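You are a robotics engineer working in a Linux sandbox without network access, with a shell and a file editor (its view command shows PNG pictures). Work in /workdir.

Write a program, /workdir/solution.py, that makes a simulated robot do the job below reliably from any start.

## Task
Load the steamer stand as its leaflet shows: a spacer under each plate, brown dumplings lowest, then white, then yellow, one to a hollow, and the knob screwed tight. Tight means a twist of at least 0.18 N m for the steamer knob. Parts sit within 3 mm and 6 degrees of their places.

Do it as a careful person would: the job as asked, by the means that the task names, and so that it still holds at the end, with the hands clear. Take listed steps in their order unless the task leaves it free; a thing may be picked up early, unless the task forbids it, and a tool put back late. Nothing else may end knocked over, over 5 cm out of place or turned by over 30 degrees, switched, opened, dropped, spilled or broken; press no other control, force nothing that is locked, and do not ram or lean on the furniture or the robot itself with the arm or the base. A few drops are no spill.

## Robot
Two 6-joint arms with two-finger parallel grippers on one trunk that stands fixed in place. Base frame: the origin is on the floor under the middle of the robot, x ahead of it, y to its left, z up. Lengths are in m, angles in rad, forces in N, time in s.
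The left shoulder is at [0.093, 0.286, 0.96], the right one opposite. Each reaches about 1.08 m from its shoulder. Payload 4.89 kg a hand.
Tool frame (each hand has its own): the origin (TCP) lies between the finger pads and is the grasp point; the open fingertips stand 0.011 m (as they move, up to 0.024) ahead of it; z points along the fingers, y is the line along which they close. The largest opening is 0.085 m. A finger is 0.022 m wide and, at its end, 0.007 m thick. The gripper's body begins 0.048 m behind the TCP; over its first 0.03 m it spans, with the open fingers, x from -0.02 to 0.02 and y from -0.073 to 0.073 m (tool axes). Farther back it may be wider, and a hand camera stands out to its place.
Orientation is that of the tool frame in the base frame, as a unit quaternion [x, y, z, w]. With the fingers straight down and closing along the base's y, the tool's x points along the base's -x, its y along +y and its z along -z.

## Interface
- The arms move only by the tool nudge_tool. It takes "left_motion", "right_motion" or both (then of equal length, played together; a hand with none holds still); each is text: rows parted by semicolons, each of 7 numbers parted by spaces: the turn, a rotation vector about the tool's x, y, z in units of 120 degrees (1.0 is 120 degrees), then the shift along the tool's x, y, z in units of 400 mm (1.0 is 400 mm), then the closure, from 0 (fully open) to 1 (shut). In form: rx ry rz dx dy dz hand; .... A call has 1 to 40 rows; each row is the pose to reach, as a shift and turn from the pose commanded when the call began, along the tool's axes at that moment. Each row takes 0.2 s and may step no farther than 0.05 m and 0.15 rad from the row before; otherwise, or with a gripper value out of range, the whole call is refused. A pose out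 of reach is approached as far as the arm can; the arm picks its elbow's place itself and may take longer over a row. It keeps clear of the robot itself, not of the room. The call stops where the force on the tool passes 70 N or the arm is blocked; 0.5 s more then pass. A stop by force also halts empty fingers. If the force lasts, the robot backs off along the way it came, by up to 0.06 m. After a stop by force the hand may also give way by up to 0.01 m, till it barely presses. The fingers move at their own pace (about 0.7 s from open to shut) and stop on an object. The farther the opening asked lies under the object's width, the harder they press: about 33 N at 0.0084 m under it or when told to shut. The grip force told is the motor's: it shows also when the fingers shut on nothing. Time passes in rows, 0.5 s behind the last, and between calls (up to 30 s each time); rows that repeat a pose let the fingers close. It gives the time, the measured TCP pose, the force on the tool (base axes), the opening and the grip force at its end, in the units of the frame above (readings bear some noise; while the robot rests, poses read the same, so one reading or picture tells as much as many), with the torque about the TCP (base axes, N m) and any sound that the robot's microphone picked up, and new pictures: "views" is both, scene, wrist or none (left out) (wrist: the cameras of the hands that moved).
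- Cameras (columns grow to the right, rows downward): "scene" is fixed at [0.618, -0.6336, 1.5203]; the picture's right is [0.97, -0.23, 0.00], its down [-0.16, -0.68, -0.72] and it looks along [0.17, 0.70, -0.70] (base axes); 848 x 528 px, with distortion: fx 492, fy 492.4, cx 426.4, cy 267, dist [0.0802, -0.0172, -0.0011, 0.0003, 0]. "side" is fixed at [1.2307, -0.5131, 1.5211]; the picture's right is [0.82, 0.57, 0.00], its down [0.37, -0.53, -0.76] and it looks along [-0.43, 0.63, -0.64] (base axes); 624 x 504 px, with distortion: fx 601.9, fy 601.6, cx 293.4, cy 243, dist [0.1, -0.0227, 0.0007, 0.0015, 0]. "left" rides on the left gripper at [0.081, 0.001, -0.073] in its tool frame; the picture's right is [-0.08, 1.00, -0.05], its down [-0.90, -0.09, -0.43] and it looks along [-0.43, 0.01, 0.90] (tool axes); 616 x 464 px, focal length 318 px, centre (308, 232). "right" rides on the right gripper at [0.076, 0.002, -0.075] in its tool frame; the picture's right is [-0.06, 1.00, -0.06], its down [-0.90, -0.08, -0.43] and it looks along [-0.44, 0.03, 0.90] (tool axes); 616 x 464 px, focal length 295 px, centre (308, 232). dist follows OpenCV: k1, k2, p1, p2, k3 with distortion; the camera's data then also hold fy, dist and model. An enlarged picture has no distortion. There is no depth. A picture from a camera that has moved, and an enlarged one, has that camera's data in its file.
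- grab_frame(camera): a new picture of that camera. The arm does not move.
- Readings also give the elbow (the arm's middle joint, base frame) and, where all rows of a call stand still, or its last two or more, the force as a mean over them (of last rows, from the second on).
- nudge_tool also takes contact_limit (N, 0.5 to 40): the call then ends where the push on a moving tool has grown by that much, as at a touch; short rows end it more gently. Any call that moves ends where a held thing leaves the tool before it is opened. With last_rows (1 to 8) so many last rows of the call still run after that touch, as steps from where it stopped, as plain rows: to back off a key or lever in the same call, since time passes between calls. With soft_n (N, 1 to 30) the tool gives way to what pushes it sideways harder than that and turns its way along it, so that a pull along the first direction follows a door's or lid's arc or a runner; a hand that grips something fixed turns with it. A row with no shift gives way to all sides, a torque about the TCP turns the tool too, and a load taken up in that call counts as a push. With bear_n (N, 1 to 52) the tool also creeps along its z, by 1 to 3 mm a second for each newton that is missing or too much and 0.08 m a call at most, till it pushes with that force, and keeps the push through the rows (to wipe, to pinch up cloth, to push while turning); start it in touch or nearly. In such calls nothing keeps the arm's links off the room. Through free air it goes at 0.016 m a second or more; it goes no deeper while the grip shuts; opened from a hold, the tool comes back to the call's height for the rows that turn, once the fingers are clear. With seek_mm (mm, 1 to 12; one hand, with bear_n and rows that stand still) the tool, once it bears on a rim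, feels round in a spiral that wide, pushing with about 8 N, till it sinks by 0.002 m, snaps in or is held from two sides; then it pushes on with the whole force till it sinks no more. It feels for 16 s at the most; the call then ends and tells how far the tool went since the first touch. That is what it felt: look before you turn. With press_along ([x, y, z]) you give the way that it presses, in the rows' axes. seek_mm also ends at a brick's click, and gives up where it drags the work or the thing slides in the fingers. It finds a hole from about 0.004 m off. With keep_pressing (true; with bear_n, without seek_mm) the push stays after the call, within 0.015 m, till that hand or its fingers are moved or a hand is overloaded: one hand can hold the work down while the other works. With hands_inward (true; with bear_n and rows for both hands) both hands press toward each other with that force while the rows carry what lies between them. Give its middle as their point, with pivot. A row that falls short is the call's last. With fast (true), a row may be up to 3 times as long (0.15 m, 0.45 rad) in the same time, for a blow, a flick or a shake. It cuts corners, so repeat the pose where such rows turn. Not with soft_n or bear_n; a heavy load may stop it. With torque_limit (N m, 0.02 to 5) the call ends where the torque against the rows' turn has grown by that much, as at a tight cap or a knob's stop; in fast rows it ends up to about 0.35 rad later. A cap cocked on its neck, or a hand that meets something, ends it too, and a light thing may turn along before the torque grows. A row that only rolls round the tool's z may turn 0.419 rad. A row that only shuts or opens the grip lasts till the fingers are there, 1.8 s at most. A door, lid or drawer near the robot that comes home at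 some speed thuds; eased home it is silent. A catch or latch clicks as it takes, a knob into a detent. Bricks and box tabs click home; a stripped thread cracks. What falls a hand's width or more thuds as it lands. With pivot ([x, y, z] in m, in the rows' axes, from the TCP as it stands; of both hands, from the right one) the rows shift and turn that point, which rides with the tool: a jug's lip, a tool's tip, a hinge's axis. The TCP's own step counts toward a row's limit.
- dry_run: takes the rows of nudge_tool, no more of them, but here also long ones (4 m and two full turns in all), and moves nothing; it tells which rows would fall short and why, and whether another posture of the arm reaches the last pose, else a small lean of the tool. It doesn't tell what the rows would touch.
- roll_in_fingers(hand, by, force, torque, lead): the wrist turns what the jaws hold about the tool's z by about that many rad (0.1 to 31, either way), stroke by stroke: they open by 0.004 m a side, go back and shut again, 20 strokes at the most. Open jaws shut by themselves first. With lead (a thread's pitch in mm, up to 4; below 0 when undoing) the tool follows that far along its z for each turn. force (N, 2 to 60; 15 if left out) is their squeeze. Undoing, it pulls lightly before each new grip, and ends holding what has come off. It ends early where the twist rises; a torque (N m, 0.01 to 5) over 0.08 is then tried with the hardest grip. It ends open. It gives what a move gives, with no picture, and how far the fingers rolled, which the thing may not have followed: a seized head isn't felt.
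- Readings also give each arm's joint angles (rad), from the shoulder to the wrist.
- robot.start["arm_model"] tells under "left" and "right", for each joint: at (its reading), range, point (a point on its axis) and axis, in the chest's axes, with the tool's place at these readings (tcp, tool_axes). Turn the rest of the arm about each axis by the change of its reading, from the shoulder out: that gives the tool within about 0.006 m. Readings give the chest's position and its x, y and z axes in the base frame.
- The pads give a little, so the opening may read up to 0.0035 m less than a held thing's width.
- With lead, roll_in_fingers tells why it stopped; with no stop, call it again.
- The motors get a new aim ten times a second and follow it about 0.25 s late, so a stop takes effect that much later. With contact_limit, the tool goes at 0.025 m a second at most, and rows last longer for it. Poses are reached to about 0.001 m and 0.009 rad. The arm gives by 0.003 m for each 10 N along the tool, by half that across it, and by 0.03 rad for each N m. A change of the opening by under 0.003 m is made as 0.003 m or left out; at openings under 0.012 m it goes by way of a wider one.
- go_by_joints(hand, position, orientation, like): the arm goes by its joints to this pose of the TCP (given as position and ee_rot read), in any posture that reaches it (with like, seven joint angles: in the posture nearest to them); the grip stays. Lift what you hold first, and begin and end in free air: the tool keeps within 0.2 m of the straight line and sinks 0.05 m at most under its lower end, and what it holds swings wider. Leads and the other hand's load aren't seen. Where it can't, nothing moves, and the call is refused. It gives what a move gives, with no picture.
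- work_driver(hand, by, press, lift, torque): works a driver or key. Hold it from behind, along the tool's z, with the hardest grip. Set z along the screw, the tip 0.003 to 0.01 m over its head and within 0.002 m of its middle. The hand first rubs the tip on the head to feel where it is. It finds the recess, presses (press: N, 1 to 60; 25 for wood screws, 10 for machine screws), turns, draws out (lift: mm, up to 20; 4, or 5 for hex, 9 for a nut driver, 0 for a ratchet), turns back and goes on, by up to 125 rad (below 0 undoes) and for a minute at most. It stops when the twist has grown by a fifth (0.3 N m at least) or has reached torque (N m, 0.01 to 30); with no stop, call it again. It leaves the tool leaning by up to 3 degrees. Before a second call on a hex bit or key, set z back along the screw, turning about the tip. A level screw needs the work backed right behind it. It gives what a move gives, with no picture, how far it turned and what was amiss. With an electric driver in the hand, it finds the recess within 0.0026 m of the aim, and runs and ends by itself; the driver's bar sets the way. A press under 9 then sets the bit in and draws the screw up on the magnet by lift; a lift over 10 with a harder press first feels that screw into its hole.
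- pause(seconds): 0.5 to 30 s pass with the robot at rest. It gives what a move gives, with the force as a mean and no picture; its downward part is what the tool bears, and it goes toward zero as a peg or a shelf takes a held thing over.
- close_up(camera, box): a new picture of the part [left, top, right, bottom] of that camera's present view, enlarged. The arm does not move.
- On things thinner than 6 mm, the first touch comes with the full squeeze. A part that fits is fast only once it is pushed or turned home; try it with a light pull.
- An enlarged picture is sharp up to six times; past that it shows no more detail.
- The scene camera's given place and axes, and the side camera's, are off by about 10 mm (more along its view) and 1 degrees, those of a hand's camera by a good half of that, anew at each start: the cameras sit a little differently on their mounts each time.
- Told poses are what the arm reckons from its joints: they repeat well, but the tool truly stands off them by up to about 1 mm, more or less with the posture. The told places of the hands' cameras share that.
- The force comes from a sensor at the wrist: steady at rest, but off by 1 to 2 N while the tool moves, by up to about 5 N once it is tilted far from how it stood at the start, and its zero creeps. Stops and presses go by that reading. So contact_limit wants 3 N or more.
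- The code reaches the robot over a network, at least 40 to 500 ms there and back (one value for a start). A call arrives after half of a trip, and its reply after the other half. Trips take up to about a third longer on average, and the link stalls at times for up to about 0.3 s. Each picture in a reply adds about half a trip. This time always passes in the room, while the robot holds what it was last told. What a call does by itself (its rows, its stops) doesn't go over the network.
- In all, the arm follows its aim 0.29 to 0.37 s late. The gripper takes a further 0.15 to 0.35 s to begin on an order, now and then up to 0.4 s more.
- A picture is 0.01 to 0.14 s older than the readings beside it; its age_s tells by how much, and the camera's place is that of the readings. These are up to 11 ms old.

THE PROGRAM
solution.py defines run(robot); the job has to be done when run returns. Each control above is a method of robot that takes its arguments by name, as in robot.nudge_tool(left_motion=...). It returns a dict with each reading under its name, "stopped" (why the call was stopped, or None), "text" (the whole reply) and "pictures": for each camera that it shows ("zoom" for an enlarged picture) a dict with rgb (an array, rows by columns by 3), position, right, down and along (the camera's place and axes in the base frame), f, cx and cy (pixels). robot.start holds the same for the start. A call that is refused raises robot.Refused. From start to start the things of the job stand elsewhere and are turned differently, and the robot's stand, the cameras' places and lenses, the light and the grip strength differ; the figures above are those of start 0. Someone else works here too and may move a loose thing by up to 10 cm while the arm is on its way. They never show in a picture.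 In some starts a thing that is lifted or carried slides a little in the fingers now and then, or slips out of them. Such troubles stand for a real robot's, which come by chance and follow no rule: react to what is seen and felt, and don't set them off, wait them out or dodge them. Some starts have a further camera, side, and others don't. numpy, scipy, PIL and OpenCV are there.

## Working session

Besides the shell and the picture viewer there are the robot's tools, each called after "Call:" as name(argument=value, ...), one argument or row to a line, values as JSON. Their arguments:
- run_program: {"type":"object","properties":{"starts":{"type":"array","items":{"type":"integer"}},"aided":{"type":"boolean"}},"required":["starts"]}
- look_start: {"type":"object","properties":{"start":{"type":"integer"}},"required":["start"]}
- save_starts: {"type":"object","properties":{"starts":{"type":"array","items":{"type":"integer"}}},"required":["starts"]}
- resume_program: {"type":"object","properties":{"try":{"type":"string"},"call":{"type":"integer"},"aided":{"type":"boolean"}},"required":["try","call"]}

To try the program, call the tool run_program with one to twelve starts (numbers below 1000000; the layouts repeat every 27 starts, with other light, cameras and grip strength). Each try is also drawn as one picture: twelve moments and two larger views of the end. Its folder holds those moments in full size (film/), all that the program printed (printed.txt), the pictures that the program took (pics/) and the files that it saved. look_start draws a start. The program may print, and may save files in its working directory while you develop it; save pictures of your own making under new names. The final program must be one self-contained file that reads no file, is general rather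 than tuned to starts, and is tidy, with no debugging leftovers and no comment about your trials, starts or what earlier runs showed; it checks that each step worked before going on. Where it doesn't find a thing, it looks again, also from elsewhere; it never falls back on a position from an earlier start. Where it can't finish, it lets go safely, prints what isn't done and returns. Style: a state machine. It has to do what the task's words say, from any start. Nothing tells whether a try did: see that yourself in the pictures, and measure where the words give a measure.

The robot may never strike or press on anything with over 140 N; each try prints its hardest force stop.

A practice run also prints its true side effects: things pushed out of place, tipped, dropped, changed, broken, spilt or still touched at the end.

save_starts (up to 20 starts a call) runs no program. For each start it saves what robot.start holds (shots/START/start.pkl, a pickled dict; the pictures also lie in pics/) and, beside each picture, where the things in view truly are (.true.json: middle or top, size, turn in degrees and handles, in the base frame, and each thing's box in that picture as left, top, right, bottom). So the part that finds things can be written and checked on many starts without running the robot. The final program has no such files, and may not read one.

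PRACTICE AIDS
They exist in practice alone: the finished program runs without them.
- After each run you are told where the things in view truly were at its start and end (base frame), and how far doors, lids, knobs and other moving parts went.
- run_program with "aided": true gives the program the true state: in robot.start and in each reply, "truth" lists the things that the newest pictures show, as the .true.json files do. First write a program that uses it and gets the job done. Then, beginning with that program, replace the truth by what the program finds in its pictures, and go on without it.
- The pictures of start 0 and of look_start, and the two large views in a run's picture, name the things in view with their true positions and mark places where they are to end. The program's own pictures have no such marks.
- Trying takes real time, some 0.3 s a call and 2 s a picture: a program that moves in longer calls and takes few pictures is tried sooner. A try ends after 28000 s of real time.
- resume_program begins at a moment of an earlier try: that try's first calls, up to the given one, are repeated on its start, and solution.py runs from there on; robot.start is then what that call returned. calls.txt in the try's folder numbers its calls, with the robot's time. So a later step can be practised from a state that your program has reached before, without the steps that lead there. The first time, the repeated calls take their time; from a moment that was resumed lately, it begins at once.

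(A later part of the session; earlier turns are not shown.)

Call:
run_program(
  starts=[108,109,110,111,112,113],
)

```text
start 108: the program ran to its end; ended at 1463 s after 1025 calls; force stops 0; side effects: none; picture: runs/053_start108/film.png
truly, at the start (base frame, m): steamer stand middle [0.913, 0.291, 0.836], turned 92.0 degrees; spacer tube middle [0.64, 0.195, 0.749], turned 140.0 degrees; steamer plate middle [0.69, 0.337, 0.752], turned -26.0 degrees; jaggery dumpling middle [0.86, -0.003, 0.752], turned -68.0 degrees; jaggery dumpling middle [0.9, -0.117, 0.752], turned -178.0 degrees; jaggery dumpling middle [0.731, -0.027, 0.752], turned 135.0 degrees; jaggery dumpling middle [0.78, 0.032, 0.752], turned -32.0 degrees; spacer tube middle [0.717, 0.14, 0.749], turned 36.0 degrees; steamer plate middle [0.713, 0.535, 0.752], turned -51.0 degrees; rice dumpling middle [0.842, -0.165, 0.757], turned -95.0 degrees; rice dumpling middle [0.787, -0.105, 0.757], turned -91.0 degrees; rice dumpling middle [0.848, -0.079, 0.757], turned 147.0 degrees; rice dumpling middle [0.752, -0.073, 0.757], turned 80.0 degrees; spacer tube middle [0.792, 0.133, 0.749], turned 79.0 degrees; steamer plate middle [0.94, 0.531, 0.752], turned 143.0 degrees; saffron dumpling middle [0.828, 0.065, 0.759], turned -11.0 degrees
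truly, at the end (base frame, m): steamer stand middle [0.845, 0.24, 0.836], turned 94.0 degrees; spacer tube middle [0.846, 0.241, 0.761], turned 147.0 degrees; steamer plate middle [0.845, 0.24, 0.79], turned -30.0 degrees; jaggery dumpling middle [0.805, 0.264, 0.789], turned -38.0 degrees; jaggery dumpling middle [0.885, 0.219, 0.789], turned -88.0 degrees; jaggery dumpling middle [0.868, 0.281, 0.789], turned -178.0 degrees; jaggery dumpling middle [0.823, 0.2, 0.789], turned 12.0 degrees; spacer tube middle [0.845, 0.24, 0.818], turned 37.0 degrees; steamer plate middle [0.845, 0.24, 0.847], turned -120.0 degrees; rice dumpling middle [0.822, 0.2, 0.851], turned -64.0 degrees; rice dumpling middle [0.869, 0.28, 0.851], turned -46.0 degrees; rice dumpling middle [0.806, 0.263, 0.851], turned 162.0 degrees; rice dumpling middle [0.885, 0.217, 0.851], turned 117.0 degrees; spacer tube middle [0.846, 0.24, 0.875], turned 58.0 degrees; steamer plate middle [0.845, 0.24, 0.904], turned 151.0 degrees; saffron dumpling middle [0.885, 0.218, 0.91], turned 5.0 degrees
carry: the yellow dumpling is not in the fingers
carry: the yellow dumpling is not in the fingers
Done: the stand is loaded and the knob is tight.

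start 109: the program ran to its end; ended at 1107 s after 735 calls; force stops 0; side effects: none; picture: runs/053_start109/film.png
truly, at the start (base frame, m): steamer stand middle [0.964, 0.037, 0.844], turned -7.0 degrees; spacer tube middle [0.595, -0.229, 0.755], turned 95.0 degrees; steamer plate middle [0.743, 0.146, 0.758], turned -50.0 degrees; jaggery dumpling middle [0.742, -0.163, 0.758], turned -100.0 degrees; jaggery dumpling middle [0.855, -0.25, 0.758], turned 99.0 degrees; jaggery dumpling middle [0.739, -0.288, 0.758], turned 77.0 degrees; jaggery dumpling middle [0.716, -0.349, 0.758], turned -77.0 degrees; spacer tube middle [0.618, -0.061, 0.755], turned 126.0 degrees; steamer plate middle [0.759, 0.33, 0.758], turned -50.0 degrees; rice dumpling middle [0.811, -0.186, 0.763], turned -98.0 degrees; rice dumpling middle [0.862, -0.197, 0.763], turned -76.0 degrees; rice dumpling middle [0.842, -0.309, 0.763], turned 158.0 degrees; rice dumpling middle [0.785, -0.38, 0.763], turned -127.0 degrees; spacer tube middle [0.704, -0.027, 0.755], turned -171.0 degrees; steamer plate middle [1.015, 0.297, 0.758], turned 61.0 degrees; saffron dumpling middle [0.8, -0.254, 0.765], turned -109.0 degrees
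truly, at the end (base frame, m): steamer stand middle [0.8, -0.032, 0.844], turned -38.0 degrees; spacer tube middle [0.8, -0.032, 0.768], turned 78.0 degrees; steamer plate middle [0.8, -0.031, 0.855], turned -106.0 degrees; jaggery dumpling middle [0.812, 0.013, 0.796], turned -101.0 degrees; jaggery dumpling middle [0.788, -0.077, 0.796], turned 98.0 degrees; jaggery dumpling middle [0.756, -0.019, 0.796], turned 151.0 degrees; jaggery dumpling middle [0.844, -0.044, 0.796], turned -49.0 degrees; spacer tube middle [0.8, -0.032, 0.826], turned 102.0 degrees; steamer plate middle [0.8, -0.032, 0.797], turned -106.0 degrees; rice dumpling middle [0.787, -0.076, 0.859], turned 142.0 degrees; rice dumpling middle [0.814, 0.013, 0.859], turned -137.0 degrees; rice dumpling middle [0.846, -0.045, 0.859], turned 141.0 degrees; rice dumpling middle [0.756, -0.019, 0.859], turned -142.0 degrees; spacer tube middle [0.8, -0.032, 0.884], turned 150.0 degrees; steamer plate middle [0.8, -0.032, 0.913], turned -16.0 degrees; saffron dumpling middle [0.812, 0.014, 0.919], turned -79.0 degrees
Done: the stand is loaded and the knob is tight.

start 110: the program ran to its end; ended at 1183 s after 929 calls; force stops 0; side effects: none; picture: runs/053_start110/film.png
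truly, at the start (base frame, m): steamer stand middle [0.848, 0.023, 0.828], turned 90.0 degrees; spacer tube middle [0.913, -0.115, 0.745], turned -155.0 degrees; steamer plate middle [0.681, 0.131, 0.748], turned 175.0 degrees; jaggery dumpling middle [0.765, -0.185, 0.748], turned 115.0 degrees; jaggery dumpling middle [0.879, -0.187, 0.748], turned -33.0 degrees; jaggery dumpling middle [0.751, -0.378, 0.748], turned 113.0 degrees; jaggery dumpling middle [0.823, -0.213, 0.748], turned 80.0 degrees; spacer tube middle [0.66, -0.389, 0.745], turned -146.0 degrees; steamer plate middle [0.719, 0.38, 0.748], turned -69.0 degrees; rice dumpling middle [0.763, -0.326, 0.753], turned 14.0 degrees; rice dumpling middle [0.821, -0.265, 0.753], turned 158.0 degrees; rice dumpling middle [0.828, -0.311, 0.753], turned -8.0 degrees; rice dumpling middle [0.817, -0.387, 0.753], turned -128.0 degrees; spacer tube middle [0.958, -0.304, 0.745], turned 123.0 degrees; steamer plate middle [0.879, 0.269, 0.748], turned -51.0 degrees; saffron dumpling middle [0.778, -0.244, 0.755], turned 175.0 degrees
truly, at the end (base frame, m): steamer stand middle [0.665, -0.074, 0.828], turned 85.0 degrees; spacer tube middle [0.665, -0.074, 0.811], turned -175.0 degrees; steamer plate middle [0.665, -0.074, 0.838], turned 161.0 degrees; jaggery dumpling middle [0.651, -0.115, 0.783], turned 126.0 degrees; jaggery dumpling middle [0.707, -0.088, 0.783], turned 37.0 degrees; jaggery dumpling middle [0.678, -0.033, 0.783], turned 19.0 degrees; jaggery dumpling middle [0.624, -0.06, 0.783], turned 61.0 degrees; spacer tube middle [0.665, -0.075, 0.757], turned -120.0 degrees; steamer plate middle [0.665, -0.074, 0.784], turned -109.0 degrees; rice dumpling middle [0.625, -0.06, 0.841], turned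 25.0 degrees; rice dumpling middle [0.679, -0.033, 0.841], turned -176.0 degrees; rice dumpling middle [0.705, -0.088, 0.841], turned 48.0 degrees; rice dumpling middle [0.652, -0.115, 0.841], turned -87.0 degrees; spacer tube middle [0.665, -0.074, 0.865], turned 132.0 degrees; steamer plate middle [0.665, -0.074, 0.892], turned -19.0 degrees; saffron dumpling middle [0.705, -0.09, 0.898], turned -175.0 degrees
approach: the stand is not where it was
carry: the plate is not in the fingers
Done: the stand is loaded and the knob is tight.

start 111: the program ran to its end; ended at 1284 s after 884 calls; force stops 0; side effects: none; picture: runs/053_start111/film.png
truly, at the start (base frame, m): steamer stand middle [0.713, -0.121, 0.833], turned 115.0 degrees; spacer tube middle [0.79, -0.582, 0.75], turned 111.0 degrees; steamer plate middle [0.764, 0.118, 0.753], turned -71.0 degrees; jaggery dumpling middle [0.892, -0.28, 0.753], turned -139.0 degrees; jaggery dumpling middle [0.75, -0.371, 0.753], turned 133.0 degrees; jaggery dumpling middle [0.898, -0.337, 0.753], turned 113.0 degrees; jaggery dumpling middle [0.827, -0.291, 0.753], turned -97.0 degrees; spacer tube middle [0.982, -0.331, 0.75], turned 151.0 degrees; steamer plate middle [0.89, 0.358, 0.753], turned 41.0 degrees; rice dumpling middle [0.741, -0.485, 0.758], turned 126.0 degrees; rice dumpling middle [0.828, -0.364, 0.758], turned -22.0 degrees; rice dumpling middle [0.807, -0.419, 0.758], turned -148.0 degrees; rice dumpling middle [0.798, -0.466, 0.758], turned -87.0 degrees; spacer tube middle [0.897, -0.142, 0.75], turned -152.0 degrees; steamer plate middle [1.004, 0.172, 0.753], turned 160.0 degrees; saffron dumpling middle [0.741, -0.295, 0.76], turned 12.0 degrees
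truly, at the end (base frame, m): steamer stand middle [0.713, -0.121, 0.833], turned 112.0 degrees; spacer tube middle [0.713, -0.12, 0.762], turned 137.0 degrees; steamer plate middle [0.714, -0.12, 0.789], turned -79.0 degrees; jaggery dumpling middle [0.756, -0.112, 0.788], turned 51.0 degrees; jaggery dumpling middle [0.672, -0.128, 0.788], turned 129.0 degrees; jaggery dumpling middle [0.706, -0.078, 0.788], turned 81.0 degrees; jaggery dumpling middle [0.721, -0.163, 0.788], turned 19.0 degrees; spacer tube middle [0.714, -0.12, 0.87], turned 168.0 degrees; steamer plate middle [0.714, -0.12, 0.843], turned 11.0 degrees; rice dumpling middle [0.722, -0.163, 0.847], turned 107.0 degrees; rice dumpling middle [0.757, -0.112, 0.847], turned 3.0 degrees; rice dumpling middle [0.706, -0.078, 0.847], turned -77.0 degrees; rice dumpling middle [0.673, -0.128, 0.847], turned -16.0 degrees; spacer tube middle [0.713, -0.12, 0.816], turned -171.0 degrees; steamer plate middle [0.714, -0.12, 0.897], turned 101.0 degrees; saffron dumpling middle [0.757, -0.111, 0.903], turned 23.0 degrees
approach: the plate is not where it was
approach: the yellow dumpling is not where it was
approach: the yellow dumpling is not where it was
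Done: the stand is loaded and the knob is tight.

start 112: the program ran to its end; ended at 2092 s after 1047 calls; force stops 0; side effects: ds spacer1 on the floor; ds knob went on too early; picture: runs/053_start112/film.png
truly, at the start (base frame, m): steamer stand middle [0.794, 0.045, 0.836], turned -5.0 degrees; spacer tube middle [0.887, -0.045, 0.759], turned -166.0 degrees; steamer plate middle [0.805, 0.275, 0.762], turned 61.0 degrees; jaggery dumpling middle [0.76, -0.13, 0.762], turned -172.0 degrees; jaggery dumpling middle [0.812, -0.135, 0.762], turned -1.0 degrees; jaggery dumpling middle [0.781, -0.308, 0.762], turned 101.0 degrees; jaggery dumpling middle [0.876, -0.107, 0.762], turned 166.0 degrees; spacer tube middle [0.667, -0.024, 0.759], turned -100.0 degrees; steamer plate middle [0.804, 0.521, 0.762], turned -52.0 degrees; rice dumpling middle [0.748, -0.173, 0.766], turned -145.0 degrees; rice dumpling middle [0.819, -0.201, 0.767], turned 64.0 degrees; rice dumpling middle [0.753, -0.269, 0.766], turned -161.0 degrees; rice dumpling middle [0.883, -0.221, 0.767], turned 173.0 degrees; spacer tube middle [0.664, -0.075, 0.759], turned 96.0 degrees; steamer plate middle [1.028, 0.296, 0.762], turned -16.0 degrees; saffron dumpling middle [0.807, -0.265, 0.769], turned -122.0 degrees
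truly, at the end (base frame, m): steamer stand middle [0.785, 0.0, 0.836], turned -6.0 degrees; spacer tube middle [0.784, 0.0, 0.821], turned 104.0 degrees; steamer plate middle [0.785, 0.0, 0.846], turned 90.0 degrees; jaggery dumpling middle [0.744, 0.0, 0.795], turned -171.0 degrees; jaggery dumpling middle [0.784, 0.041, 0.795], turned 106.0 degrees; jaggery dumpling middle [0.784, -0.039, 0.795], turned 131.0 degrees; jaggery dumpling middle [0.825, 0.001, 0.795], turned 121.0 degrees; spacer tube middle [-0.206, -0.703, 0.017], turned 93.0 degrees; steamer plate middle [0.784, 0.0, 0.795], turned -90.0 degrees; rice dumpling middle [0.785, -0.04, 0.849], turned -100.0 degrees; rice dumpling middle [0.745, 0.0, 0.849], turned 79.0 degrees; rice dumpling middle [0.786, 0.041, 0.849], turned -94.0 degrees; rice dumpling middle [0.825, 0.0, 0.849], turned -158.0 degrees; spacer tube middle [0.785, 0.0, 0.77], turned 88.0 degrees; steamer plate middle [1.028, 0.296, 0.762], turned -16.0 degrees; saffron dumpling middle [0.807, -0.265, 0.769], turned -122.0 degrees
carry: the spacer is not in the fingers
plan: no loose spacer is seen
plan: no loose spacer is seen
plan: no loose spacer is seen
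plan: no arm can take a spacer
plan: no loose spacer is seen
plan: no loose spacer is seen
Not done: the knob is not tight; still to load: spacer, plate, yellow dumpling, yellow dumpling, yellow dumpling, yellow dumpling, knob.

start 113: the program ran to its end; ended at 1115 s after 826 calls; force stops 0; side effects: none; picture: runs/053_start113/film.png
truly, at the start (base frame, m): steamer stand middle [0.82, 0.221, 0.822], turned -104.0 degrees; spacer tube middle [0.729, 0.195, 0.745], turned 73.0 degrees; steamer plate middle [0.683, 0.423, 0.748], turned -44.0 degrees; jaggery dumpling middle [0.935, -0.115, 0.748], turned -40.0 degrees; jaggery dumpling middle [0.882, 0.014, 0.748], turned 127.0 degrees; jaggery dumpling middle [0.923, -0.04, 0.748], turned -74.0 degrees; jaggery dumpling middle [0.879, -0.13, 0.748], turned -6.0 degrees; spacer tube middle [0.924, -0.194, 0.745], turned 4.0 degrees; steamer plate middle [0.652, 0.704, 0.748], turned -68.0 degrees; rice dumpling middle [0.827, 0.035, 0.753], turned 172.0 degrees; rice dumpling middle [0.832, -0.026, 0.753], turned -35.0 degrees; rice dumpling middle [0.813, -0.073, 0.753], turned 58.0 degrees; rice dumpling middle [0.808, -0.153, 0.753], turned 103.0 degrees; spacer tube middle [0.679, 0.289, 0.745], turned 179.0 degrees; steamer plate middle [0.966, 0.576, 0.748], turned -83.0 degrees; saffron dumpling middle [0.873, 0.071, 0.755], turned 161.0 degrees
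truly, at the end (base frame, m): steamer stand middle [0.667, 0.119, 0.822], turned 124.0 degrees; spacer tube middle [0.667, 0.119, 0.856], turned 45.0 degrees; steamer plate middle [0.667, 0.119, 0.781], turned 167.0 degrees; jaggery dumpling middle [0.658, 0.079, 0.78], turned -8.0 degrees; jaggery dumpling middle [0.675, 0.159, 0.78], turned 7.0 degrees; jaggery dumpling middle [0.628, 0.129, 0.78], turned -147.0 degrees; jaggery dumpling middle [0.706, 0.111, 0.78], turned -168.0 degrees; spacer tube middle [0.667, 0.119, 0.806], turned -100.0 degrees; steamer plate middle [0.667, 0.12, 0.831], turned 77.0 degrees; rice dumpling middle [0.628, 0.129, 0.834], turned 8.0 degrees; rice dumpling middle [0.657, 0.081, 0.834], turned -153.0 degrees; rice dumpling middle [0.676, 0.158, 0.834], turned -16.0 degrees; rice dumpling middle [0.705, 0.11, 0.834], turned 45.0 degrees; spacer tube middle [0.666, 0.12, 0.756], turned 45.0 degrees; steamer plate middle [0.667, 0.12, 0.881], turned 167.0 degrees; saffron dumpling middle [0.705, 0.109, 0.887], turned 41.0 degrees
approach: the yellow dumpling is not where it was
Done: the stand is loaded and the knob is tight.
```

```bash
cd /workdir/runs/053_start112; wc -l calls.txt; head -c 600 calls.txt; echo; grep -n -i -E "left the tool|thud" calls.txt | cut -c1-250 | head; cat /workdir/dev/fin.py; cat /workdir/dev/src/50_plan.py
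```

```text
1047 calls.txt
1 0.1 s grab_frame
2 0.3 s grab_frame
3 0.5 s grab_frame
4 0.7 s grab_frame
5 3.0 s nudge_tool
6 3.1 s grab_frame
7 3.2 s grab_frame
8 3.4 s grab_frame
9 5.9 s nudge_tool
10 6.0 s grab_frame
11 6.2 s grab_frame
12 6.4 s grab_frame
13 9.3 s nudge_tool
14 9.4 s grab_frame
15 9.6 s grab_frame
16 9.8 s grab_frame
17 13.1 s nudge_tool
18 13.2 s grab_frame
19 13.3 s grab_frame
20 13.5 s grab_frame
21 16.2 s nudge_tool
22 16.3 s grab_frame
23 16.6 s grab_frame
24 16.7 s grab_frame
25 22.6 s nudge_tool
26 22.7 s grab_frame
27 22.9 s grab_frame
28 23.1 s grab_frame
29 25.8 s nudge_tool
30 25.9 s grab_f
import cv2,glob,sys,numpy as np,os,json
ims=[]
for d in sorted(sum((glob.glob('/workdir/runs/'+a) for a in sys.argv[1:]),[])):
    z=sorted(glob.glob(d+'/pics/*_zoom.png'),key=lambda x:int(os.path.basename(x).split('_')[0]))[-4:]
    for f in z[:2]:
        im=cv2.resize(cv2.imread(f),(308,232),interpolation=cv2.INTER_AREA); cv2.putText(im,d.split('start')[-1],(4,18),0,0.6,(0,255,255),2); ims.append(im)
ims+=[ims[0]*0]*(-len(ims)%6)
cv2.imwrite('/workdir/pics/a.png',np.vstack([np.hstack(ims[i:i+6]) for i in range(0,len(ims),6)]))


# ---------------------------------------------------------------- planning

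HOVER = 0.06
ELBOW_ROOM = 0.07
FINGER_PLAY = 5 * MM
HOLLOW_DEPTH = 9.4 * MM
OVERREACH = 1.1 * MM
WELL_SEATED = 2 * MM
ANY_LEAN = np.array([0, 15, -15, 28, -28, 36, -37, 45, -45, -52, -58]) * DEG


@dataclasses.dataclass
class Errand:
    """One arm takes a thing to one of the seats, which are on the stand if it loads, else on the table.

    If it slides, the thing is not lifted.
    """
    arm: Arm
    thing: Thing
    pick: Pose
    seats: list
    loads: bool
    slides: bool = False


def loading_leans(shape):
    """The leans of the hand against the thing's axis at which it can be loaded, best first."""
    if shape.soft:
        return np.array([0, 8, -8, 16, -16, 24, -24, 32]) * DEG
    return np.array([0] if shape is KNOB else [38, 35, 43]) * DEG


def grips(thing, leans):
    """Poses of the tool on the thing, each with a name for its kind and a cost.

    The leans count from the thing's axis, or from the vertical if it lies.
    """
    bite = 9 * MM

    def pinching(point, axes):
        return Pose(point - axes[:, 2] * (fingertip(thing.width) - bite), axes)

    if thing.lies:
        for skew in np.arange(0, 360, 22.5 if thing.shape.soft else 90) * DEG:
            yaw = bearing(thing.pose.axis) + skew
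            across = heading(yaw + 90 * DEG)
            centre = thing.waist + across * (thing.span(across).mean() - thing.waist @ across)
            for lean, rise in itertools.product(leans, np.array([0, 3, 6]) * MM):
                yield (pinching(centre + rise * UP, attitude(yaw, lean)), (thing, lean, skew, rise),
                       2 * rise / MM + 40 * abs(np.sin(skew)))
        return
    for lean, (rank, height) in itertools.product(leans, enumerate(thing.shape.grips * thing.scale)):
        corner = 0.011 * abs(np.sin(lean))
        tips = max(height, corner + 2.5 * MM) if thing.shape.soft else height + corner
        grip = pinching(UP * (tips + bite * np.cos(lean)), attitude(0, lean))
        for pose in thing.spins(2 * np.pi, (15 if thing.shape.soft else 10) * DEG):
            yield pose @ grip, (lean, height), (15 if thing.shape.soft else 6) * abs(lean - leans[0]) + 8 * rank


def raised(pose, thing, floor):
    """The tool's pose, raised as far as keeps the fingertips, shut on the thing, off that level."""
    tips = pose.map(np.array([(side * 0.011, 0, fingertip(thing.width)) for side in (1, -1)]))
    return pose.shifted(UP * max(floor + 1.5 * MM - tips[:, 2].min(), 0))


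class Planner:
    """Chooses grips, places and routes at which the arms keep clear of everything known.

    failed: the picks that ended in a setback; others are preferred to them.
    """

    def __init__(self, body, bench):
        self.body, self.bench, self.failed = body, bench, []

    def clearances(self, balls, things, from_above=True):
        """How far the balls keep from the ground and from each thing near them."""
        points, radii, bench = balls[:, :3], balls[:, 3], self.bench
        ground = bench.table + np.minimum(bench.relief[bench.grid.index(points)], 0.32)
        gaps = [np.min(points[:, 2] - radii - ground)]
        middles = np.reshape([thing.middle for thing in things], (-1, 3))
        for thing, middle, distances in zip(things, middles, cdist(middles[:, :2], points[:, :2])):
            near = np.maximum(distances, points[:, 2] - middle[2]) - radii < thing.extent + 0.02
            if near.any():
                passing = np.maximum(points[near], (-np.inf, -np.inf, from_above * thing.waist[2]))
                gaps.append(np.min(thing.distance(passing) - radii[near]))
        return np.array(gaps)

    def way_out(self, pick, thing):
        """The shift that draws the hand and the thing out from under the plates; none if it lies open."""
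        way = unit(cross(pick.axes[:, 1], UP))
        way *= np.sign(way @ (thing.middle - self.bench.stand.middle))
        return self.bench.is_sheltered(thing) * (0.06 * way + 3 * MM * UP)

    def strain(self, arm, pose, thing, things, rise=HOVER, from_above=True):
        """The cost of having the hand at this pose, opened round the thing; infinite where it cannot be."""
        if pose.axis[2] > -0.5 or not (arm.reaches(pose) and arm.reaches(pose.shifted(rise * UP))):
            return np.inf
        gap = thing.width + 2 * FINGER_PLAY
        ahead = pose.shifted(pose.axis * (fingertip(thing.width) - fingertip(gap)))
        gaps = self.clearances(arm.balls(ahead, gap), things, from_above) / MM
        if gaps.min() < 0.5:
            return np.inf
        yaw = bearing(-pose.axes[:, 0])
        return np.sum(np.maximum(8 - gaps, 0) ** 2) / 6 + 1.2 * abs(wrap(yaw - arm.azimuth(pose)))

    def picks(self, arm, thing, leans, things):
        """The grips that the arm can take: (cost, pose, kind of grip)."""
        bench, sheltered = self.bench, self.bench.is_sheltered(thing)
        in_hollow = thing.shape.soft and bench.crown.shape is PLATE and bench.is_on_stand(thing)
        for pose, kind, cost in grips(thing, leans) if norm(level(thing.middle - arm.base)) < 1.12 else ():
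            if sheltered:
                pose, strain = self.reach_under(arm, pose, thing, things)
            else:
                pose = raised(pose, thing, bench.hollows()[0, 2] + HOLLOW_DEPTH * thing.scale) if in_hollow else pose
                strain = self.strain(arm, pose, thing, things)
            if strain < np.inf:
                yield cost + strain + 6 * sum(norm(pose.at - pick.at) < 0.01 and pose.axes[:, 0] @ pick.axes[:, 0] > 0.9
                                              for pick in self.failed), pose, kind

    def reach_under(self, arm, pose, thing, things):
        """The grip on a thing under the plates, less deep if need be, and its strain."""
        way = self.way_out(pose, thing)
        if not self.bench.is_sheltered(thing.at_pose(thing.pose.shifted(way))):
            for shortfall in (0, 4, 7):
                pick = pose.shifted(shortfall * MM * unit(way))
                strain = 3 * shortfall + self.strain(arm, pick, thing, things, from_above=False)
                if strain < np.inf:
                    return pick, strain + self.strain(arm, pick.shifted(way), thing, things)
        return pose, np.inf

    def set_down(self, errand, hold, target):
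        """The tool's pose that has the held thing at the target pose, and the pose it comes down from."""
        thing, pose = errand.thing.at_pose(target), target @ hold.inverse()
        floor = thing.lowest + (errand.loads and thing.shape.soft) * HOLLOW_DEPTH * thing.scale
        over_rod = errand.loads and not thing.shape.soft
        pose = raised(pose.shifted(0.4 * MM * UP - over_rod * OVERREACH * level(pose.axis)), thing, floor)
        return pose, pose.shifted(UP * (self.bench.stand.top[2] + 8 * MM - target.at[2] if over_rod else 0.04))

    def placing(self, errand, hold):
        """The best pose for the held thing on one of its seats, with its cost.

        A plate goes in line with the one below, and a thing that is set aside goes upright, as far as the hand can.
        """
        thing, crown = errand.thing, self.bench.crown
        things, best = self.bench.things(without=[thing]), (np.inf, None)
        if errand.loads:
            level_axes = crown.pose.righted().axes
            choices = ([(level_axes, 90, 0), (level_axes, 10, 20)] if thing.shape is crown.shape
                       else [(level_axes, 15, 0)])
        else:
            choices = [(turn(-np.sign(hold.axis[0]) * tilt * DEG * hold.axes[1]), 15, tilt)
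                       for tilt in (0, 12, 25, 40, 60, 75, 88, 105) if thing.shape.radius < 0.03 or not tilt]
            choices += [((errand.pick @ hold).axes, 15, 120)]
        for axes, step, extra in choices:
            resting = Pose(-UP * thing.at_pose(Pose(np.zeros(3), axes)).lowest, axes)
            for seat, spin in itertools.product(errand.seats, np.arange(0, 360, step) * DEG):
                target = Pose(seat, turn(spin * UP)) @ resting
                pose, above = self.set_down(errand, hold, target)
                cost = extra + self.strain(errand.arm, pose, thing, things, above.at[2] + 0.02 - pose.at[2])
                if cost < best[0]:
                    best = cost, target
            if best[1]:
                break
        return best

    def errand(self, candidates, seats, loads):
        """The cheapest way to take one of the things to one of the seats, or None."""
        options = []
        for arm, thing in itertools.product(self.body.arms, candidates):
            leans = loading_leans(thing.shape) if loads else ANY_LEAN
            stretch = 12 * norm(level(thing.middle - arm.base))
            options += [(cost + stretch, kind, Errand(arm, thing, pose, seats, loads))
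                        for cost, pose, kind in self.picks(arm, thing, leans, self.bench.things(without=[thing]))]
        least, best, placings = np.inf, None, {}
        for cost, kind, errand in sorted(options, key=lambda option: option[0]):
            if cost >= least:
                break
            key = errand.arm, errand.pick if errand.thing.shape is PLATE and loads else kind
            if key not in placings:
                placings[key] = self.placing(errand, errand.pick.inverse() @ errand.thing.pose)[0]
            if cost + placings[key] < least:
                least, best = cost + placings[key], errand
        return best

    def free_spots(self, radius, things):
        """Places on the bare table with that much room about them."""
        bench = self.bench
        spots = np.array([(x, y, bench.table) for x in np.arange(0.5, 1, 0.015) for y in np.arange(-0.6, 0.5, 0.015)])
        free = bench.room[bench.grid.index(spots)] > radius
        for thing in things:
            free &= norm(level(spots - thing.middle)) > radius + thing.radius + 0.06 * (thing.shape is STAND)
        return spots[free]

    def can_pick(self, arm, thing, things):
        return any(True for _ in self.picks(arm, thing, loading_leans(thing.shape), things))

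    def loaded_stand(self, spot):
        """The stand and its highest plate, as they will be at that spot."""
        scale = self.bench.scale
        top_seat = spot + UP * scale * (COLLAR_HEIGHT + 3 * SPACER.height + 2 * PLATE.height)
        return [Thing(STAND, Pose(spot), scale), Thing(PLATE, Pose(top_seat), scale)]

    def stand_errand(self):
        """Moves the stand, or clears its place, if the arms can load it elsewhere with less handling; else None."""
        bench, stand, arms = self.bench, self.bench.stand, self.body.arms
        room = PLATE.radius * bench.scale + 0.012

        def awkwardness(arm, thing):
            plumb = thing.shape not in (SPACER, PLATE)
            if norm(level(thing.middle - arm.base)) > (0.99 if plumb else 1.05):
                return np.ones(len(spots))
            return np.interp(norm(level(spots - arm.base)), (0.84, 0.89) if plumb else (0.88, 1.06), (0, 1))

        def in_the_way(thing):
            return elsewhere & (norm(level(spots - thing.middle)) < room + thing.radius)

        def hemmed_in(thing, k):
            things = bench.things(without=[stand, thing]) + self.loaded_stand(spots[k])
            return not in_the_way(thing)[k] and not any(self.can_pick(arm, thing, things) for arm in arms)

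        spots = np.vstack([stand.pose.at, self.free_spots(room, [t for t in bench.loose if t.shape is PLATE])])
        elsewhere = np.arange(len(spots)) > 0
        reach = np.min([norm(level(spots - arm.base)) for arm in arms], 0)
        to_edge = bench.grid.distance_to(bench.room < 0)[bench.grid.index(spots)]
        costs = 50 * (reach > 0.865) + 2 * norm(spots - spots[0]) + 0.6 * elsewhere + 6 * np.maximum(0.2 - to_edge, 0)
        for thing in bench.loose:
            costs += np.maximum(np.min([awkwardness(arm, thing) for arm in arms], 0), in_the_way(thing))
        options = [(costs[k] + sum((4 if thing.shape.soft else 1) * hemmed_in(thing, k) for thing in bench.loose), k)
                   for k in spread_out(spots, costs, 0.04, 10)]
        for _, k in sorted(options):
            hindrances = [thing for thing in bench.loose if in_the_way(thing)[k] or (not k and hemmed_in(thing, k))]
            if hindrances or not k:
                errand = next(filter(None, (self.aside_errand(thing, spots[k]) for thing in hindrances)), None)
            else:
                errand = self.errand([stand], [spots[k]], loads=False)
            if errand or not k:
                return errand
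        return None

    def aside_errand(self, thing, stand_spot, shunned=()):
        """Sets the thing down, away from the shunned ones, where it can be taken for a stand at that spot.

        Returns None if that cannot be done.
        """
        arms, things = self.body.arms, self.bench.things(without=[thing]) + self.loaded_stand(stand_spot)
        loader = min(arms, key=lambda arm: norm(stand_spot - arm.base))
        spots = self.free_spots(thing.radius + 0.025, things)
        for other in shunned:
            spots = spots[norm(level(spots - other.middle)) > thing.radius + ELBOW_ROOM + 0.01]
        costs = norm(spots - thing.middle) + sum(
            (8 if arm is loader else 2) * np.maximum(norm(level(spots - arm.base)) - 0.86, 0) for arm in arms)
        for k in spread_out(spots, costs, 0.05, 12):
            if self.can_pick(loader, thing.at_pose(Pose(spots[k])), things):
                errand = self.errand([thing], [spots[k]], loads=False)
                if errand:
                    return errand
        return None

    def sliding_errand(self):
        """Slides a dumpling to the middle of its hollow; None if all lie well that can be reached."""
        for thing, seat in itertools.product(self.bench.open_dumplings(), self.bench.hollows()):
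            errand = WELL_SEATED < norm(seat - thing.pose.at) < 10 * MM and self.errand([thing], [seat], loads=True)
            if errand:
                return dataclasses.replace(errand, slides=True)
        return None

    def next_errand(self):
        """Loads the next thing, or else stands it up, brings it into reach or takes a neighbour out of its way."""
        bench, shape = self.bench, self.bench.still_to_load()[0]
        strays = [thing for thing in bench.loose if bench.is_on_stand(thing)]
        candidates = strays[:1] or [thing for thing in bench.loose if thing.shape is shape]
        if not candidates:
            raise Setback(f"no loose {shape.name} is seen")
        ready = [thing for thing in candidates if thing.shape is shape and not thing.lies]
        by_way_of_table = len(strays) > (0 if shape is WHITE else 1)
        errand = None if by_way_of_table else self.errand(ready, bench.seats(), loads=True)
        for thing in candidates:
            errand = errand or self.aside_errand(thing, bench.stand.pose.at)
        gaps = {thing: min(norm(level(thing.middle - wanted.middle)) for wanted in candidates) - thing.radius
                for thing in bench.loose if thing not in candidates}
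        for thing in sorted(gaps, key=gaps.get):
            if gaps[thing] < ELBOW_ROOM:
                errand = errand or self.aside_errand(thing, bench.stand.pose.at, candidates)
        if not errand:
            raise Setback(f"no arm can take a {candidates[0].shape.name}")
        return errand

    def viewpoints(self, arm, thing, spot):
        """Poses of the hand from which its camera sees that spot of the thing at a slant, from several sides."""
        bench, poses = self.bench, []
        away = 0.14 if thing is bench.stand else 0.11 if bench.is_sheltered(thing) else 0.075
        for yaw in bearing(spot - arm.base) + np.linspace(-130, 130, 5 if away < 0.1 else 7) * DEG:
            for height in np.arange(0.08, 0.3, 0.025):
                lean = np.arctan2(away, height) - 24 * DEG
                pose = arm.within_reach(Pose(spot + height * UP - away * heading(yaw), attitude(yaw, lean)))
                if self.clearances(arm.balls(pose, FULL_GAP), bench.things()).min() > 0.018:
                    poses.append(pose)
                    break
        return [pose for pose in poses if not bench.is_sheltered(thing)
                or level(spot - bench.stand.middle) @ (pose.at - bench.stand.middle) > 0.03 * away]

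    def route(self, arm, goal, load=None, without=()):
        """Waypoints to the goal at the least height that is clear; load is the held thing in the tool's frame."""
        start, things = arm.pose(), self.bench.things(without)
        cargo = load.hull() if load else np.zeros((0, 3))

        def clear(pose):
            balls = np.r_[arm.balls(pose, max(arm.gap(), arm.opening)), np.c_[pose.map(cargo), np.zeros(len(cargo))]]
            return self.clearances(balls, things).min() > 15 * MM

        for height in max(start.at[2], goal.at[2]) + np.arange(0, 0.32, 0.016):
            ends = start.at_height(height), goal.at_height(height)
            if height > self.bench.table + 0.33 or all(map(clear, arm.path(ends, 0.02, ends[0]))):
                break
        return [ends[0], ends[0], ends[1], ends[1], goal]


def spread_out(spots, costs, apart, count):
    """The indices of the cheapest spots that lie at least so far apart."""
    chosen = []
    for k in np.argsort(costs):
        if len(chosen) < count and all(norm(spots[k] - spots[other]) > apart for other in chosen):
            chosen.append(k)
    return chosen
```

```bash
cd /workdir/dev; cat src/10_arm.py
```

```text
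"""Loads the steamer stand: spacer, plate and four dumplings, three times over, then the knob.

Lengths are in metres and angles in radians unless a name says otherwise.
"""
import contextlib
import dataclasses
import enum
import functools
import itertools

import cv2
import numpy as np
from scipy import ndimage
from scipy.spatial.distance import cdist
from scipy.spatial.transform import Rotation

MM = 0.001
DEG = np.pi / 180
UP = np.array([0.0, 0.0, 1.0])


class Setback(Exception):
    """A step did not work out, but may be tried again."""


# ---------------------------------------------------------------- geometry

def norm(v):
    return np.sqrt(np.einsum("...i,...i", v, v))


def unit(v):
    return v / np.maximum(norm(v), 1e-12)[..., None]


def cross(a, b):
    return a[..., [1, 2, 0]] * b[..., [2, 0, 1]] - a[..., [2, 0, 1]] * b[..., [1, 2, 0]]


def level(v):
    return v * (1, 1, 0)


def wrap(angle, period=2 * np.pi):
    return (angle + period / 2) % period - period / 2


def heading(angle):
    return np.stack([np.cos(angle), np.sin(angle), np.zeros_like(angle)], -1)


def bearing(v):
    return np.arctan2(v[..., 1], v[..., 0])


def turn(vector):
    return Rotation.from_rotvec(vector).as_matrix()


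def angle_between(a, b):
    return np.arccos(np.clip(a @ b, -1, 1))


def swing(a, b):
    """The shortest rotation that takes direction a to direction b."""
    axis = cross(a, b)
    if norm(axis) < 1e-9:
        axis = cross(a, np.eye(3)[np.argmin(np.abs(a))])
    return turn(unit(axis) * angle_between(a, b))


def attitude(yaw, lean=0.0, roll=0.0):
    """Tool axes: the fingers point down and, by lean, toward yaw; the camera is behind them."""
    (cy, cl, cr), (sy, sl, sr) = np.cos([yaw, lean, roll]), np.sin([yaw, lean, roll])
    return (np.array([[cy, -sy, 0], [sy, cy, 0], [0, 0, 1]])
            @ np.array([[cl, 0, -sl], [0, 1, 0], [sl, 0, cl]])
            @ np.array([[-1, 0, 0], [0, cr, sr], [0, sr, -cr]]))


def attitude_angles(axes):
    return np.array([bearing(-axes[:, 0]), np.arcsin(np.clip(-axes[2, 0], -1, 1)),
                     np.arctan2(axes[2, 1], -axes[2, 2])])


def apply_homography(matrix, points):
    mapped = points @ matrix[:, :2].T + matrix[:, 2]
    return mapped[..., :2] / mapped[..., 2:]


class Pose:
    """A place and three axes."""

    def __init__(self, at, axes=np.eye(3)):
        self.at, self.axes = np.array(at, float), np.array(axes, float)

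    def __matmul__(self, other):
        return Pose(self.at + self.axes @ other.at, self.axes @ other.axes)

    def inverse(self):
        back = np.linalg.inv(self.axes)
        return Pose(-back @ self.at, back)

    def map(self, points):
        return points @ self.axes.T + self.at

    def shifted(self, by):
        return Pose(self.at + by, self.axes)

    def at_height(self, z):
        return self.shifted(UP * (z - self.at[2]))

    def turned(self, rotation, about):
        return Pose(about + rotation @ (self.at - about), rotation @ self.axes)

    def righted(self):
        return self.turned(swing(self.axis, UP), self.at)

    @property
    def axis(self):
        return self.axes[:, 2]

    @property
    def tilt(self):
        return angle_between(self.axis, UP)


# ---------------------------------------------------------------- arms and cameras

FULL_GAP, JAW_STEP, LEAST_SQUEEZE_N = 0.0852, 3 * MM, 0.35
UPPER_ARM, FOREARM, WRIST_SIDE, WRIST_LINK, TOOL_LENGTH = 0.425, 0.392, 0.1339, 0.1, 0.242
PICTURE_SIZE = np.array([616, 464])


def fingertip(gap):
    """How far the fingertips stand ahead of the TCP at this opening."""
    return np.sqrt(0.0572 ** 2 - (gap / 2 - 0.0064) ** 2) - 0.0333


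def finger_boxes(gap):
    """The fingers' pads, backs and links in the tool frame, each by two opposite corners."""
    tip, inner = fingertip(gap), gap / 2
    boxes = np.array([[(-0.011, inner, tip - 0.0375), (0.011, inner + 0.007, tip)],
                      [(-0.011, inner, tip - 0.0375), (0.011, inner + 0.012, tip - 0.008)],
                      [(-0.02, inner, -0.09), (0.02, 0.06 + 0.15 * gap, tip - 0.06)],
                      [(-0.02, inner, tip - 0.06), (0.02, inner + 0.032, tip - 0.0375)]])
    return np.concatenate([boxes, boxes * (1, -1, 1)])


@functools.lru_cache
def hand_balls(gap):
    """The gripper and its camera as balls in the tool frame: rows of centre and radius."""
    boxes = [(box, 6 * MM, 0) if k % 4 < 2 else (box, 10 * MM, MM) for k, box in enumerate(finger_boxes(gap))]
    boxes += [(((-0.055, -0.018, -0.122), (-0.032, 0.018, -0.083)), 7 * MM, MM),
              (((0.066, -0.021, -0.112), (0.105, 0.021, -0.07)), 10 * MM, 5 * MM),
              (((0.03, -0.021, -0.125), (0.09, 0.021, -0.11)), 10 * MM, 3 * MM)]
    balls = [(0, 0, z, 0.0385 if z > -0.15 else 0.044) for z in np.arange(-0.24, -0.075, 0.01)]
    for (low, high), spacing, radius in boxes:
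        balls += itertools.product(*(np.linspace(a, b, int(abs(b - a) / spacing) + 2) for a, b in zip(low, high)),
                                   [radius])
    return np.array(balls)


def log_colours(rgb):
    return np.log(rgb.astype(np.float32) + 12)


class Picture:
    """A hand camera's picture. Pixel centres lie at whole numbers."""

    def __init__(self, arm, data, cast=0.0):
        self.arm, self.rgb, self.cast = arm, np.ascontiguousarray(data["rgb"]), cast
        self.focal, self.centre = data["f"], np.array([data["cx"], data["cy"]]) - 0.5
        left, _, right = np.linalg.svd(np.stack([data["right"], data["down"], data["along"]], 1))
        self.told = Pose(data["position"], left @ right)
        self.told_tool = arm.told_pose()
        self.joints = arm.joint_lines(self.told_tool)
        self.hands = [(hand, hand.told_pose(), hand.gap()) for hand in arm.body.arms]
        self.correct()

    def correct(self):
        """Places the camera by the arm's present calibration."""
        self.pose = self.arm.deviation(self.joints) @ self.told @ self.arm.mount_error

    def project(self, points):
        seen = (points - self.pose.at) @ self.pose.axes
        return self.focal * seen[..., :2] / np.maximum(seen[..., 2:], 1e-3) + self.centre

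    def rays(self, pixels):
        flat = (np.asarray(pixels, float) - self.centre) / self.focal
        return flat @ self.pose.axes[:, :2].T + self.pose.axis

    def on_level(self, pixels, z):
        rays = self.rays(pixels)
        return self.pose.at + rays * (z - self.pose.at[2]) / np.minimum(rays[..., 2:], -1e-3)

    def pixels_per_metre(self, point):
        return self.focal / max((point - self.pose.at) @ self.pose.axis, 1e-3)

    def shows(self, points, margin=0):
        pixels = self.project(points)
        return np.all((pixels > margin) & (pixels < np.array(self.rgb.shape[1::-1]) - 1 - margin), -1)

    def homography(self, z, pose=None):
        """From (x, y) on the level z to pixels."""
        pose = pose or self.pose
        lens = np.array([[self.focal, 0, self.centre[0]], [0, self.focal, self.centre[1]], [0, 0, 1]])
        return lens @ pose.axes.T @ np.column_stack([np.eye(3)[:, :2], UP * z - pose.at])


class Arm:
    """One arm with its gripper and camera. Poses given to it and by it are calibrated ones."""

    def __init__(self, body, name):
        self.body, self.name = body, name
        self.side = 1 if name == "left" else -1
        start = body.robot.start
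        self.base = np.array(start["chest position"]) + start["arm_model"][name]["point"][0]
        self.joint_errors, self.mount_error = np.zeros(5), Pose(np.zeros(3))
        self.commanded, self.opening = self.told_pose(), self.gap()
        self.table_colour, self.close_up_cast, self.tones, self.frames = np.zeros(3), np.zeros(3), {}, 1
        self.lens = Picture(self, start["pictures"][name])
        self.mount = self.lens.told_tool.inverse() @ self.lens.told

    def reading(self, name):
        return self.body.readings[f"{self.name}_{name}"]

    def gap(self):
        return self.reading("finger_gap")

    def squeeze(self):
        return self.reading("finger_force")

    def told_pose(self):
        return Pose(self.reading("position"), Rotation.from_quat(self.reading("ee_rot")).as_matrix())

    def calibrated(self, told):
        return self.deviation(self.joint_lines(told)) @ told

    def pose(self):
        return self.calibrated(self.told_pose())

    def aim(self):
        """The commanded pose; the arm rests within a millimetre of it."""
        return self.calibrated(self.commanded)

    def reckon(self, commanded):
        """Keeps track of the commanded pose, which the readings show only to within the arm's play."""
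        miss = commanded.inverse() @ self.told_pose()
        twist = Rotation.from_matrix(miss.axes).as_rotvec()
        share = 0.2 if norm(miss.at) < 2.5 * MM and norm(twist) < 2 * DEG else 1
        self.commanded = commanded @ Pose(share * miss.at, turn(share * twist))

    def azimuth(self, pose):
        offset = pose.at - TOOL_LENGTH * pose.axis - self.base
        return bearing(offset) + self.side * np.arcsin(min(WRIST_SIDE / norm(offset[:2]), 1))

    def joint_lines(self, pose):
        """A point on each of the first five joints' axes, and those axes."""
        outward = heading(self.azimuth(pose))
        across = np.array([-outward[1], outward[0], 0])
        link = unit(cross(pose.axis, across))
        flange = pose.at - TOOL_LENGTH * pose.axis
        wrist = flange - WRIST_LINK * link + self.side * WRIST_SIDE * across
        span = norm(wrist - self.base)
        rise = np.arctan2(wrist[2] - self.base[2], (wrist - self.base) @ outward) + np.arccos(
            min((span ** 2 + UPPER_ARM ** 2 - FOREARM ** 2) / (2 * span * UPPER_ARM), 1))
        elbow = self.base + UPPER_ARM * (np.cos(rise) * outward + np.sin(rise) * UP)
        return (np.array([self.base, self.base, elbow, wrist, flange]),
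                np.array([UP, across, across, across, link]))

    def deviation(self, joint_lines):
        """What the joints' zero errors do to the hand in this posture."""
        points, axes = joint_lines
        return Pose(self.joint_errors @ cross(points, axes), turn(self.joint_errors @ axes))

    def reaches(self, pose, reserve=0.006):
        points, axes = self.joint_lines(pose)
        return (0.25 < norm(points[3] - self.base) < UPPER_ARM + FOREARM - reserve
                and angle_between(-pose.axes[:, 0], axes[4]) < 165 * DEG
                and abs(pose.axis @ axes[1]) < 0.9)

    def within_reach(self, pose):
        """The pose, drawn toward the shoulder as far as the arm needs."""
        for _ in range(200):
            if norm(self.joint_lines(pose)[0][3] - self.base) < UPPER_ARM + FOREARM - 0.003:
                break
            pose = pose.shifted(0.004 * unit(level(self.base - pose.at)))
        return pose

    def balls(self, pose, gap):
        """The hand, the wrist and the forearm at this pose: rows of centre and radius."""
        hand = hand_balls(round(gap, 3))
        (_, _, elbow, wrist, flange), axes = self.joint_lines(pose)
        corners = elbow, wrist, flange - WRIST_LINK * axes[4], flange
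        links = np.concatenate([np.linspace(a, b, 8) for a, b in zip(corners, corners[1:])])
        return np.r_[np.c_[pose.map(hand[:, :3]), hand[:, 3]], np.c_[links, np.full(len(links), 0.075)]]

    def coordinates(self, pose):
        """Place and attitude angles, with the yaw counted within the wrist's range."""
        angles, azimuth = attitude_angles(pose.axes), self.azimuth(pose)
        angles[0] = azimuth + wrap(angles[0] - azimuth)
        return np.r_[pose.at, angles]

    def path(self, waypoints, step, start=None):
        poses, here = [], self.coordinates(start or self.aim())
        for waypoint in waypoints:
            change = self.coordinates(waypoint) - here
            count = int(np.ceil(max(norm(change[:3]) / step, norm(change[3:]) / 0.13, 1)))
            for i in range(1, count + 1):
                values = here + change * i / count
                poses.append(self.within_reach(Pose(values[:3], attitude(*values[3:]))))
            here = here + change
        return poses

    def commands(self, waypoints, step):
        """The path in the arm's own reckoning."""
        poses = [self.deviation(self.joint_lines(pose)).inverse() @ pose for pose in self.path(waypoints, step)]
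        return poses or [self.commanded]

    def rows(self, poses):
        origin, closure = self.commanded.inverse(), np.clip(1 - self.opening / FULL_GAP, 0, 1)
        steps = [origin @ pose for pose in poses]
        return "; ".join(" ".join(f"{value:.6f}" for value in (
            *Rotation.from_matrix(step.axes).as_rotvec() / (120 * DEG), *step.at / 0.4, closure))
            for step in steps)

    def move(self, *waypoints, opening=None, **options):
        """Goes through the waypoints; returns why it stopped short, or None."""
        if opening is not None:
            self.opening = opening
        return self.body.move({self: waypoints}, **options)

    def set_opening(self, opening):
        self.move(opening=opening)

    def close_to(self, opening):
        """Sets the opening and waits while the jaws rebound; returns the gap at which they rest."""
        for _ in range(4):
            if not self.move(opening=opening) and self.gap() < opening + JAW_STEP:
                break
        return self.gap()

    def mean_squeeze(self):
        readings = []
        for _ in range(4):
            self.move()
            readings.append(self.squeeze())
        return np.mean(readings)

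    def pinch(self, width):
        """Closes gently to that width, and anew to a lesser one if no squeeze is felt.

        The jaws come to a rest, and then make the least step that they can.
        """
        wide = self.opening
        for width in width - np.arange(4) * MM:
            self.close_to(wide)
            rested = self.close_to(width + JAW_STEP)
            for share in (0.53, 0.6, 0.67, 0.77, 0.87, 1):
                if self.close_to(width + (1 - share) * JAW_STEP) < rested - 0.3 * JAW_STEP:
                    break
            if self.mean_squeeze() > LEAST_SQUEEZE_N:
                break

    def seek_down(self):
        """Bears down lightly and feels for a way on."""
        self.move(settle=2, bear_n=8, seek_mm=2.5, press_along=(-self.commanded.axes[2]).tolist())
        self.reckon(self.told_pose())

    def roll(self, **options):
        """Turns what the jaws hold, and lets go; returns why it ended early, or an empty text."""
        stopped = self.body.call("roll_in_fingers", hand=self.name, **options)
        self.reckon(self.told_pose())
        self.opening = self.gap()
        return stopped or ""

    def picture(self):
        """A plain picture: the mean of as many frames as the camera's noise calls for."""
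        frames = [self.body.robot.grab_frame(camera=self.name)["pictures"][self.name] for _ in range(self.frames)]
        rgb = np.mean([frame["rgb"] for frame in frames], 0).round().astype(np.uint8)
        return Picture(self, dict(frames[-1], rgb=rgb))

    def close_up(self, point, radius):
        """An enlarged picture of the ball of that radius about the point."""
        seen = (self.pose() @ self.mount).inverse().map(point)
        depth = max(seen[2], 0.02)
        half = max(self.lens.focal * radius * norm(seen) / depth ** 2, PICTURE_SIZE[1] / 12)
        half = half * PICTURE_SIZE / PICTURE_SIZE[1]
        if half[1] > 0.45 * PICTURE_SIZE[1]:
            return self.picture()
        middle = np.clip(self.lens.focal * seen[:2] / depth + self.lens.centre, half, PICTURE_SIZE - half)
        return self.enlarged([int(round(value)) for value in (*middle - half, *middle + half)])

    def enlarged(self, box):
        reply = self.body.robot.close_up(camera=self.name, box=box)
        return Picture(self, reply["pictures"]["zoom"], self.close_up_cast)

    def learn_noise(self):
        first, second = (log_colours(self.picture().rgb).mean(2) for _ in range(2))
        self.frames = min(int(self.frames * np.var(first - second) / 0.03 ** 2) + 1, 4)

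    def learn_close_up_cast(self):
        """Sees how the colours of enlarged pictures differ from those of plain ones."""
        left, top, right, bottom = box = [int(value) for value in (*PICTURE_SIZE // 8, *PICTURE_SIZE * 7 // 8)]
        plain = self.picture().rgb[top:bottom, left:right]
        enlarged = cv2.resize(self.enlarged(box).rgb, plain.shape[1::-1], interpolation=cv2.INTER_AREA)
        self.close_up_cast = np.mean(log_colours(enlarged) - log_colours(plain), (0, 1))


class Body:
    """The link to the robot, with its newest readings."""

    def __init__(self, robot):
        self.robot, self.readings, self.arms = robot, robot.start, ()
        self.left, self.right = self.arms = Arm(self, "left"), Arm(self, "right")

    def other(self, arm):
        return self.right if arm is self.left else self.left

    def call(self, control, **arguments):
        self.readings = getattr(self.robot, control)(**arguments)
        return self.readings["stopped"]

    def move(self, waypoints, step=0.04, settle=0, **options):
        """Moves one arm or both; returns why they stopped short, or None."""
        paths = {arm: arm.commands(points, step) for arm, points in waypoints.items()}
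        length = max(map(len, paths.values())) + settle
        for first in range(0, length, 40):
            parts = {arm: (path + path[-1:] * length)[first:min(first + 40, length)] for arm, path in paths.items()}
            stopped = self.call("nudge_tool", **options,
                                **{f"{arm.name}_motion": arm.rows(part) for arm, part in parts.items()})
            for arm, part in parts.items():
                arm.reckon(arm.told_pose() if stopped else part[-1])
            if stopped:
                return stopped
        return None
```

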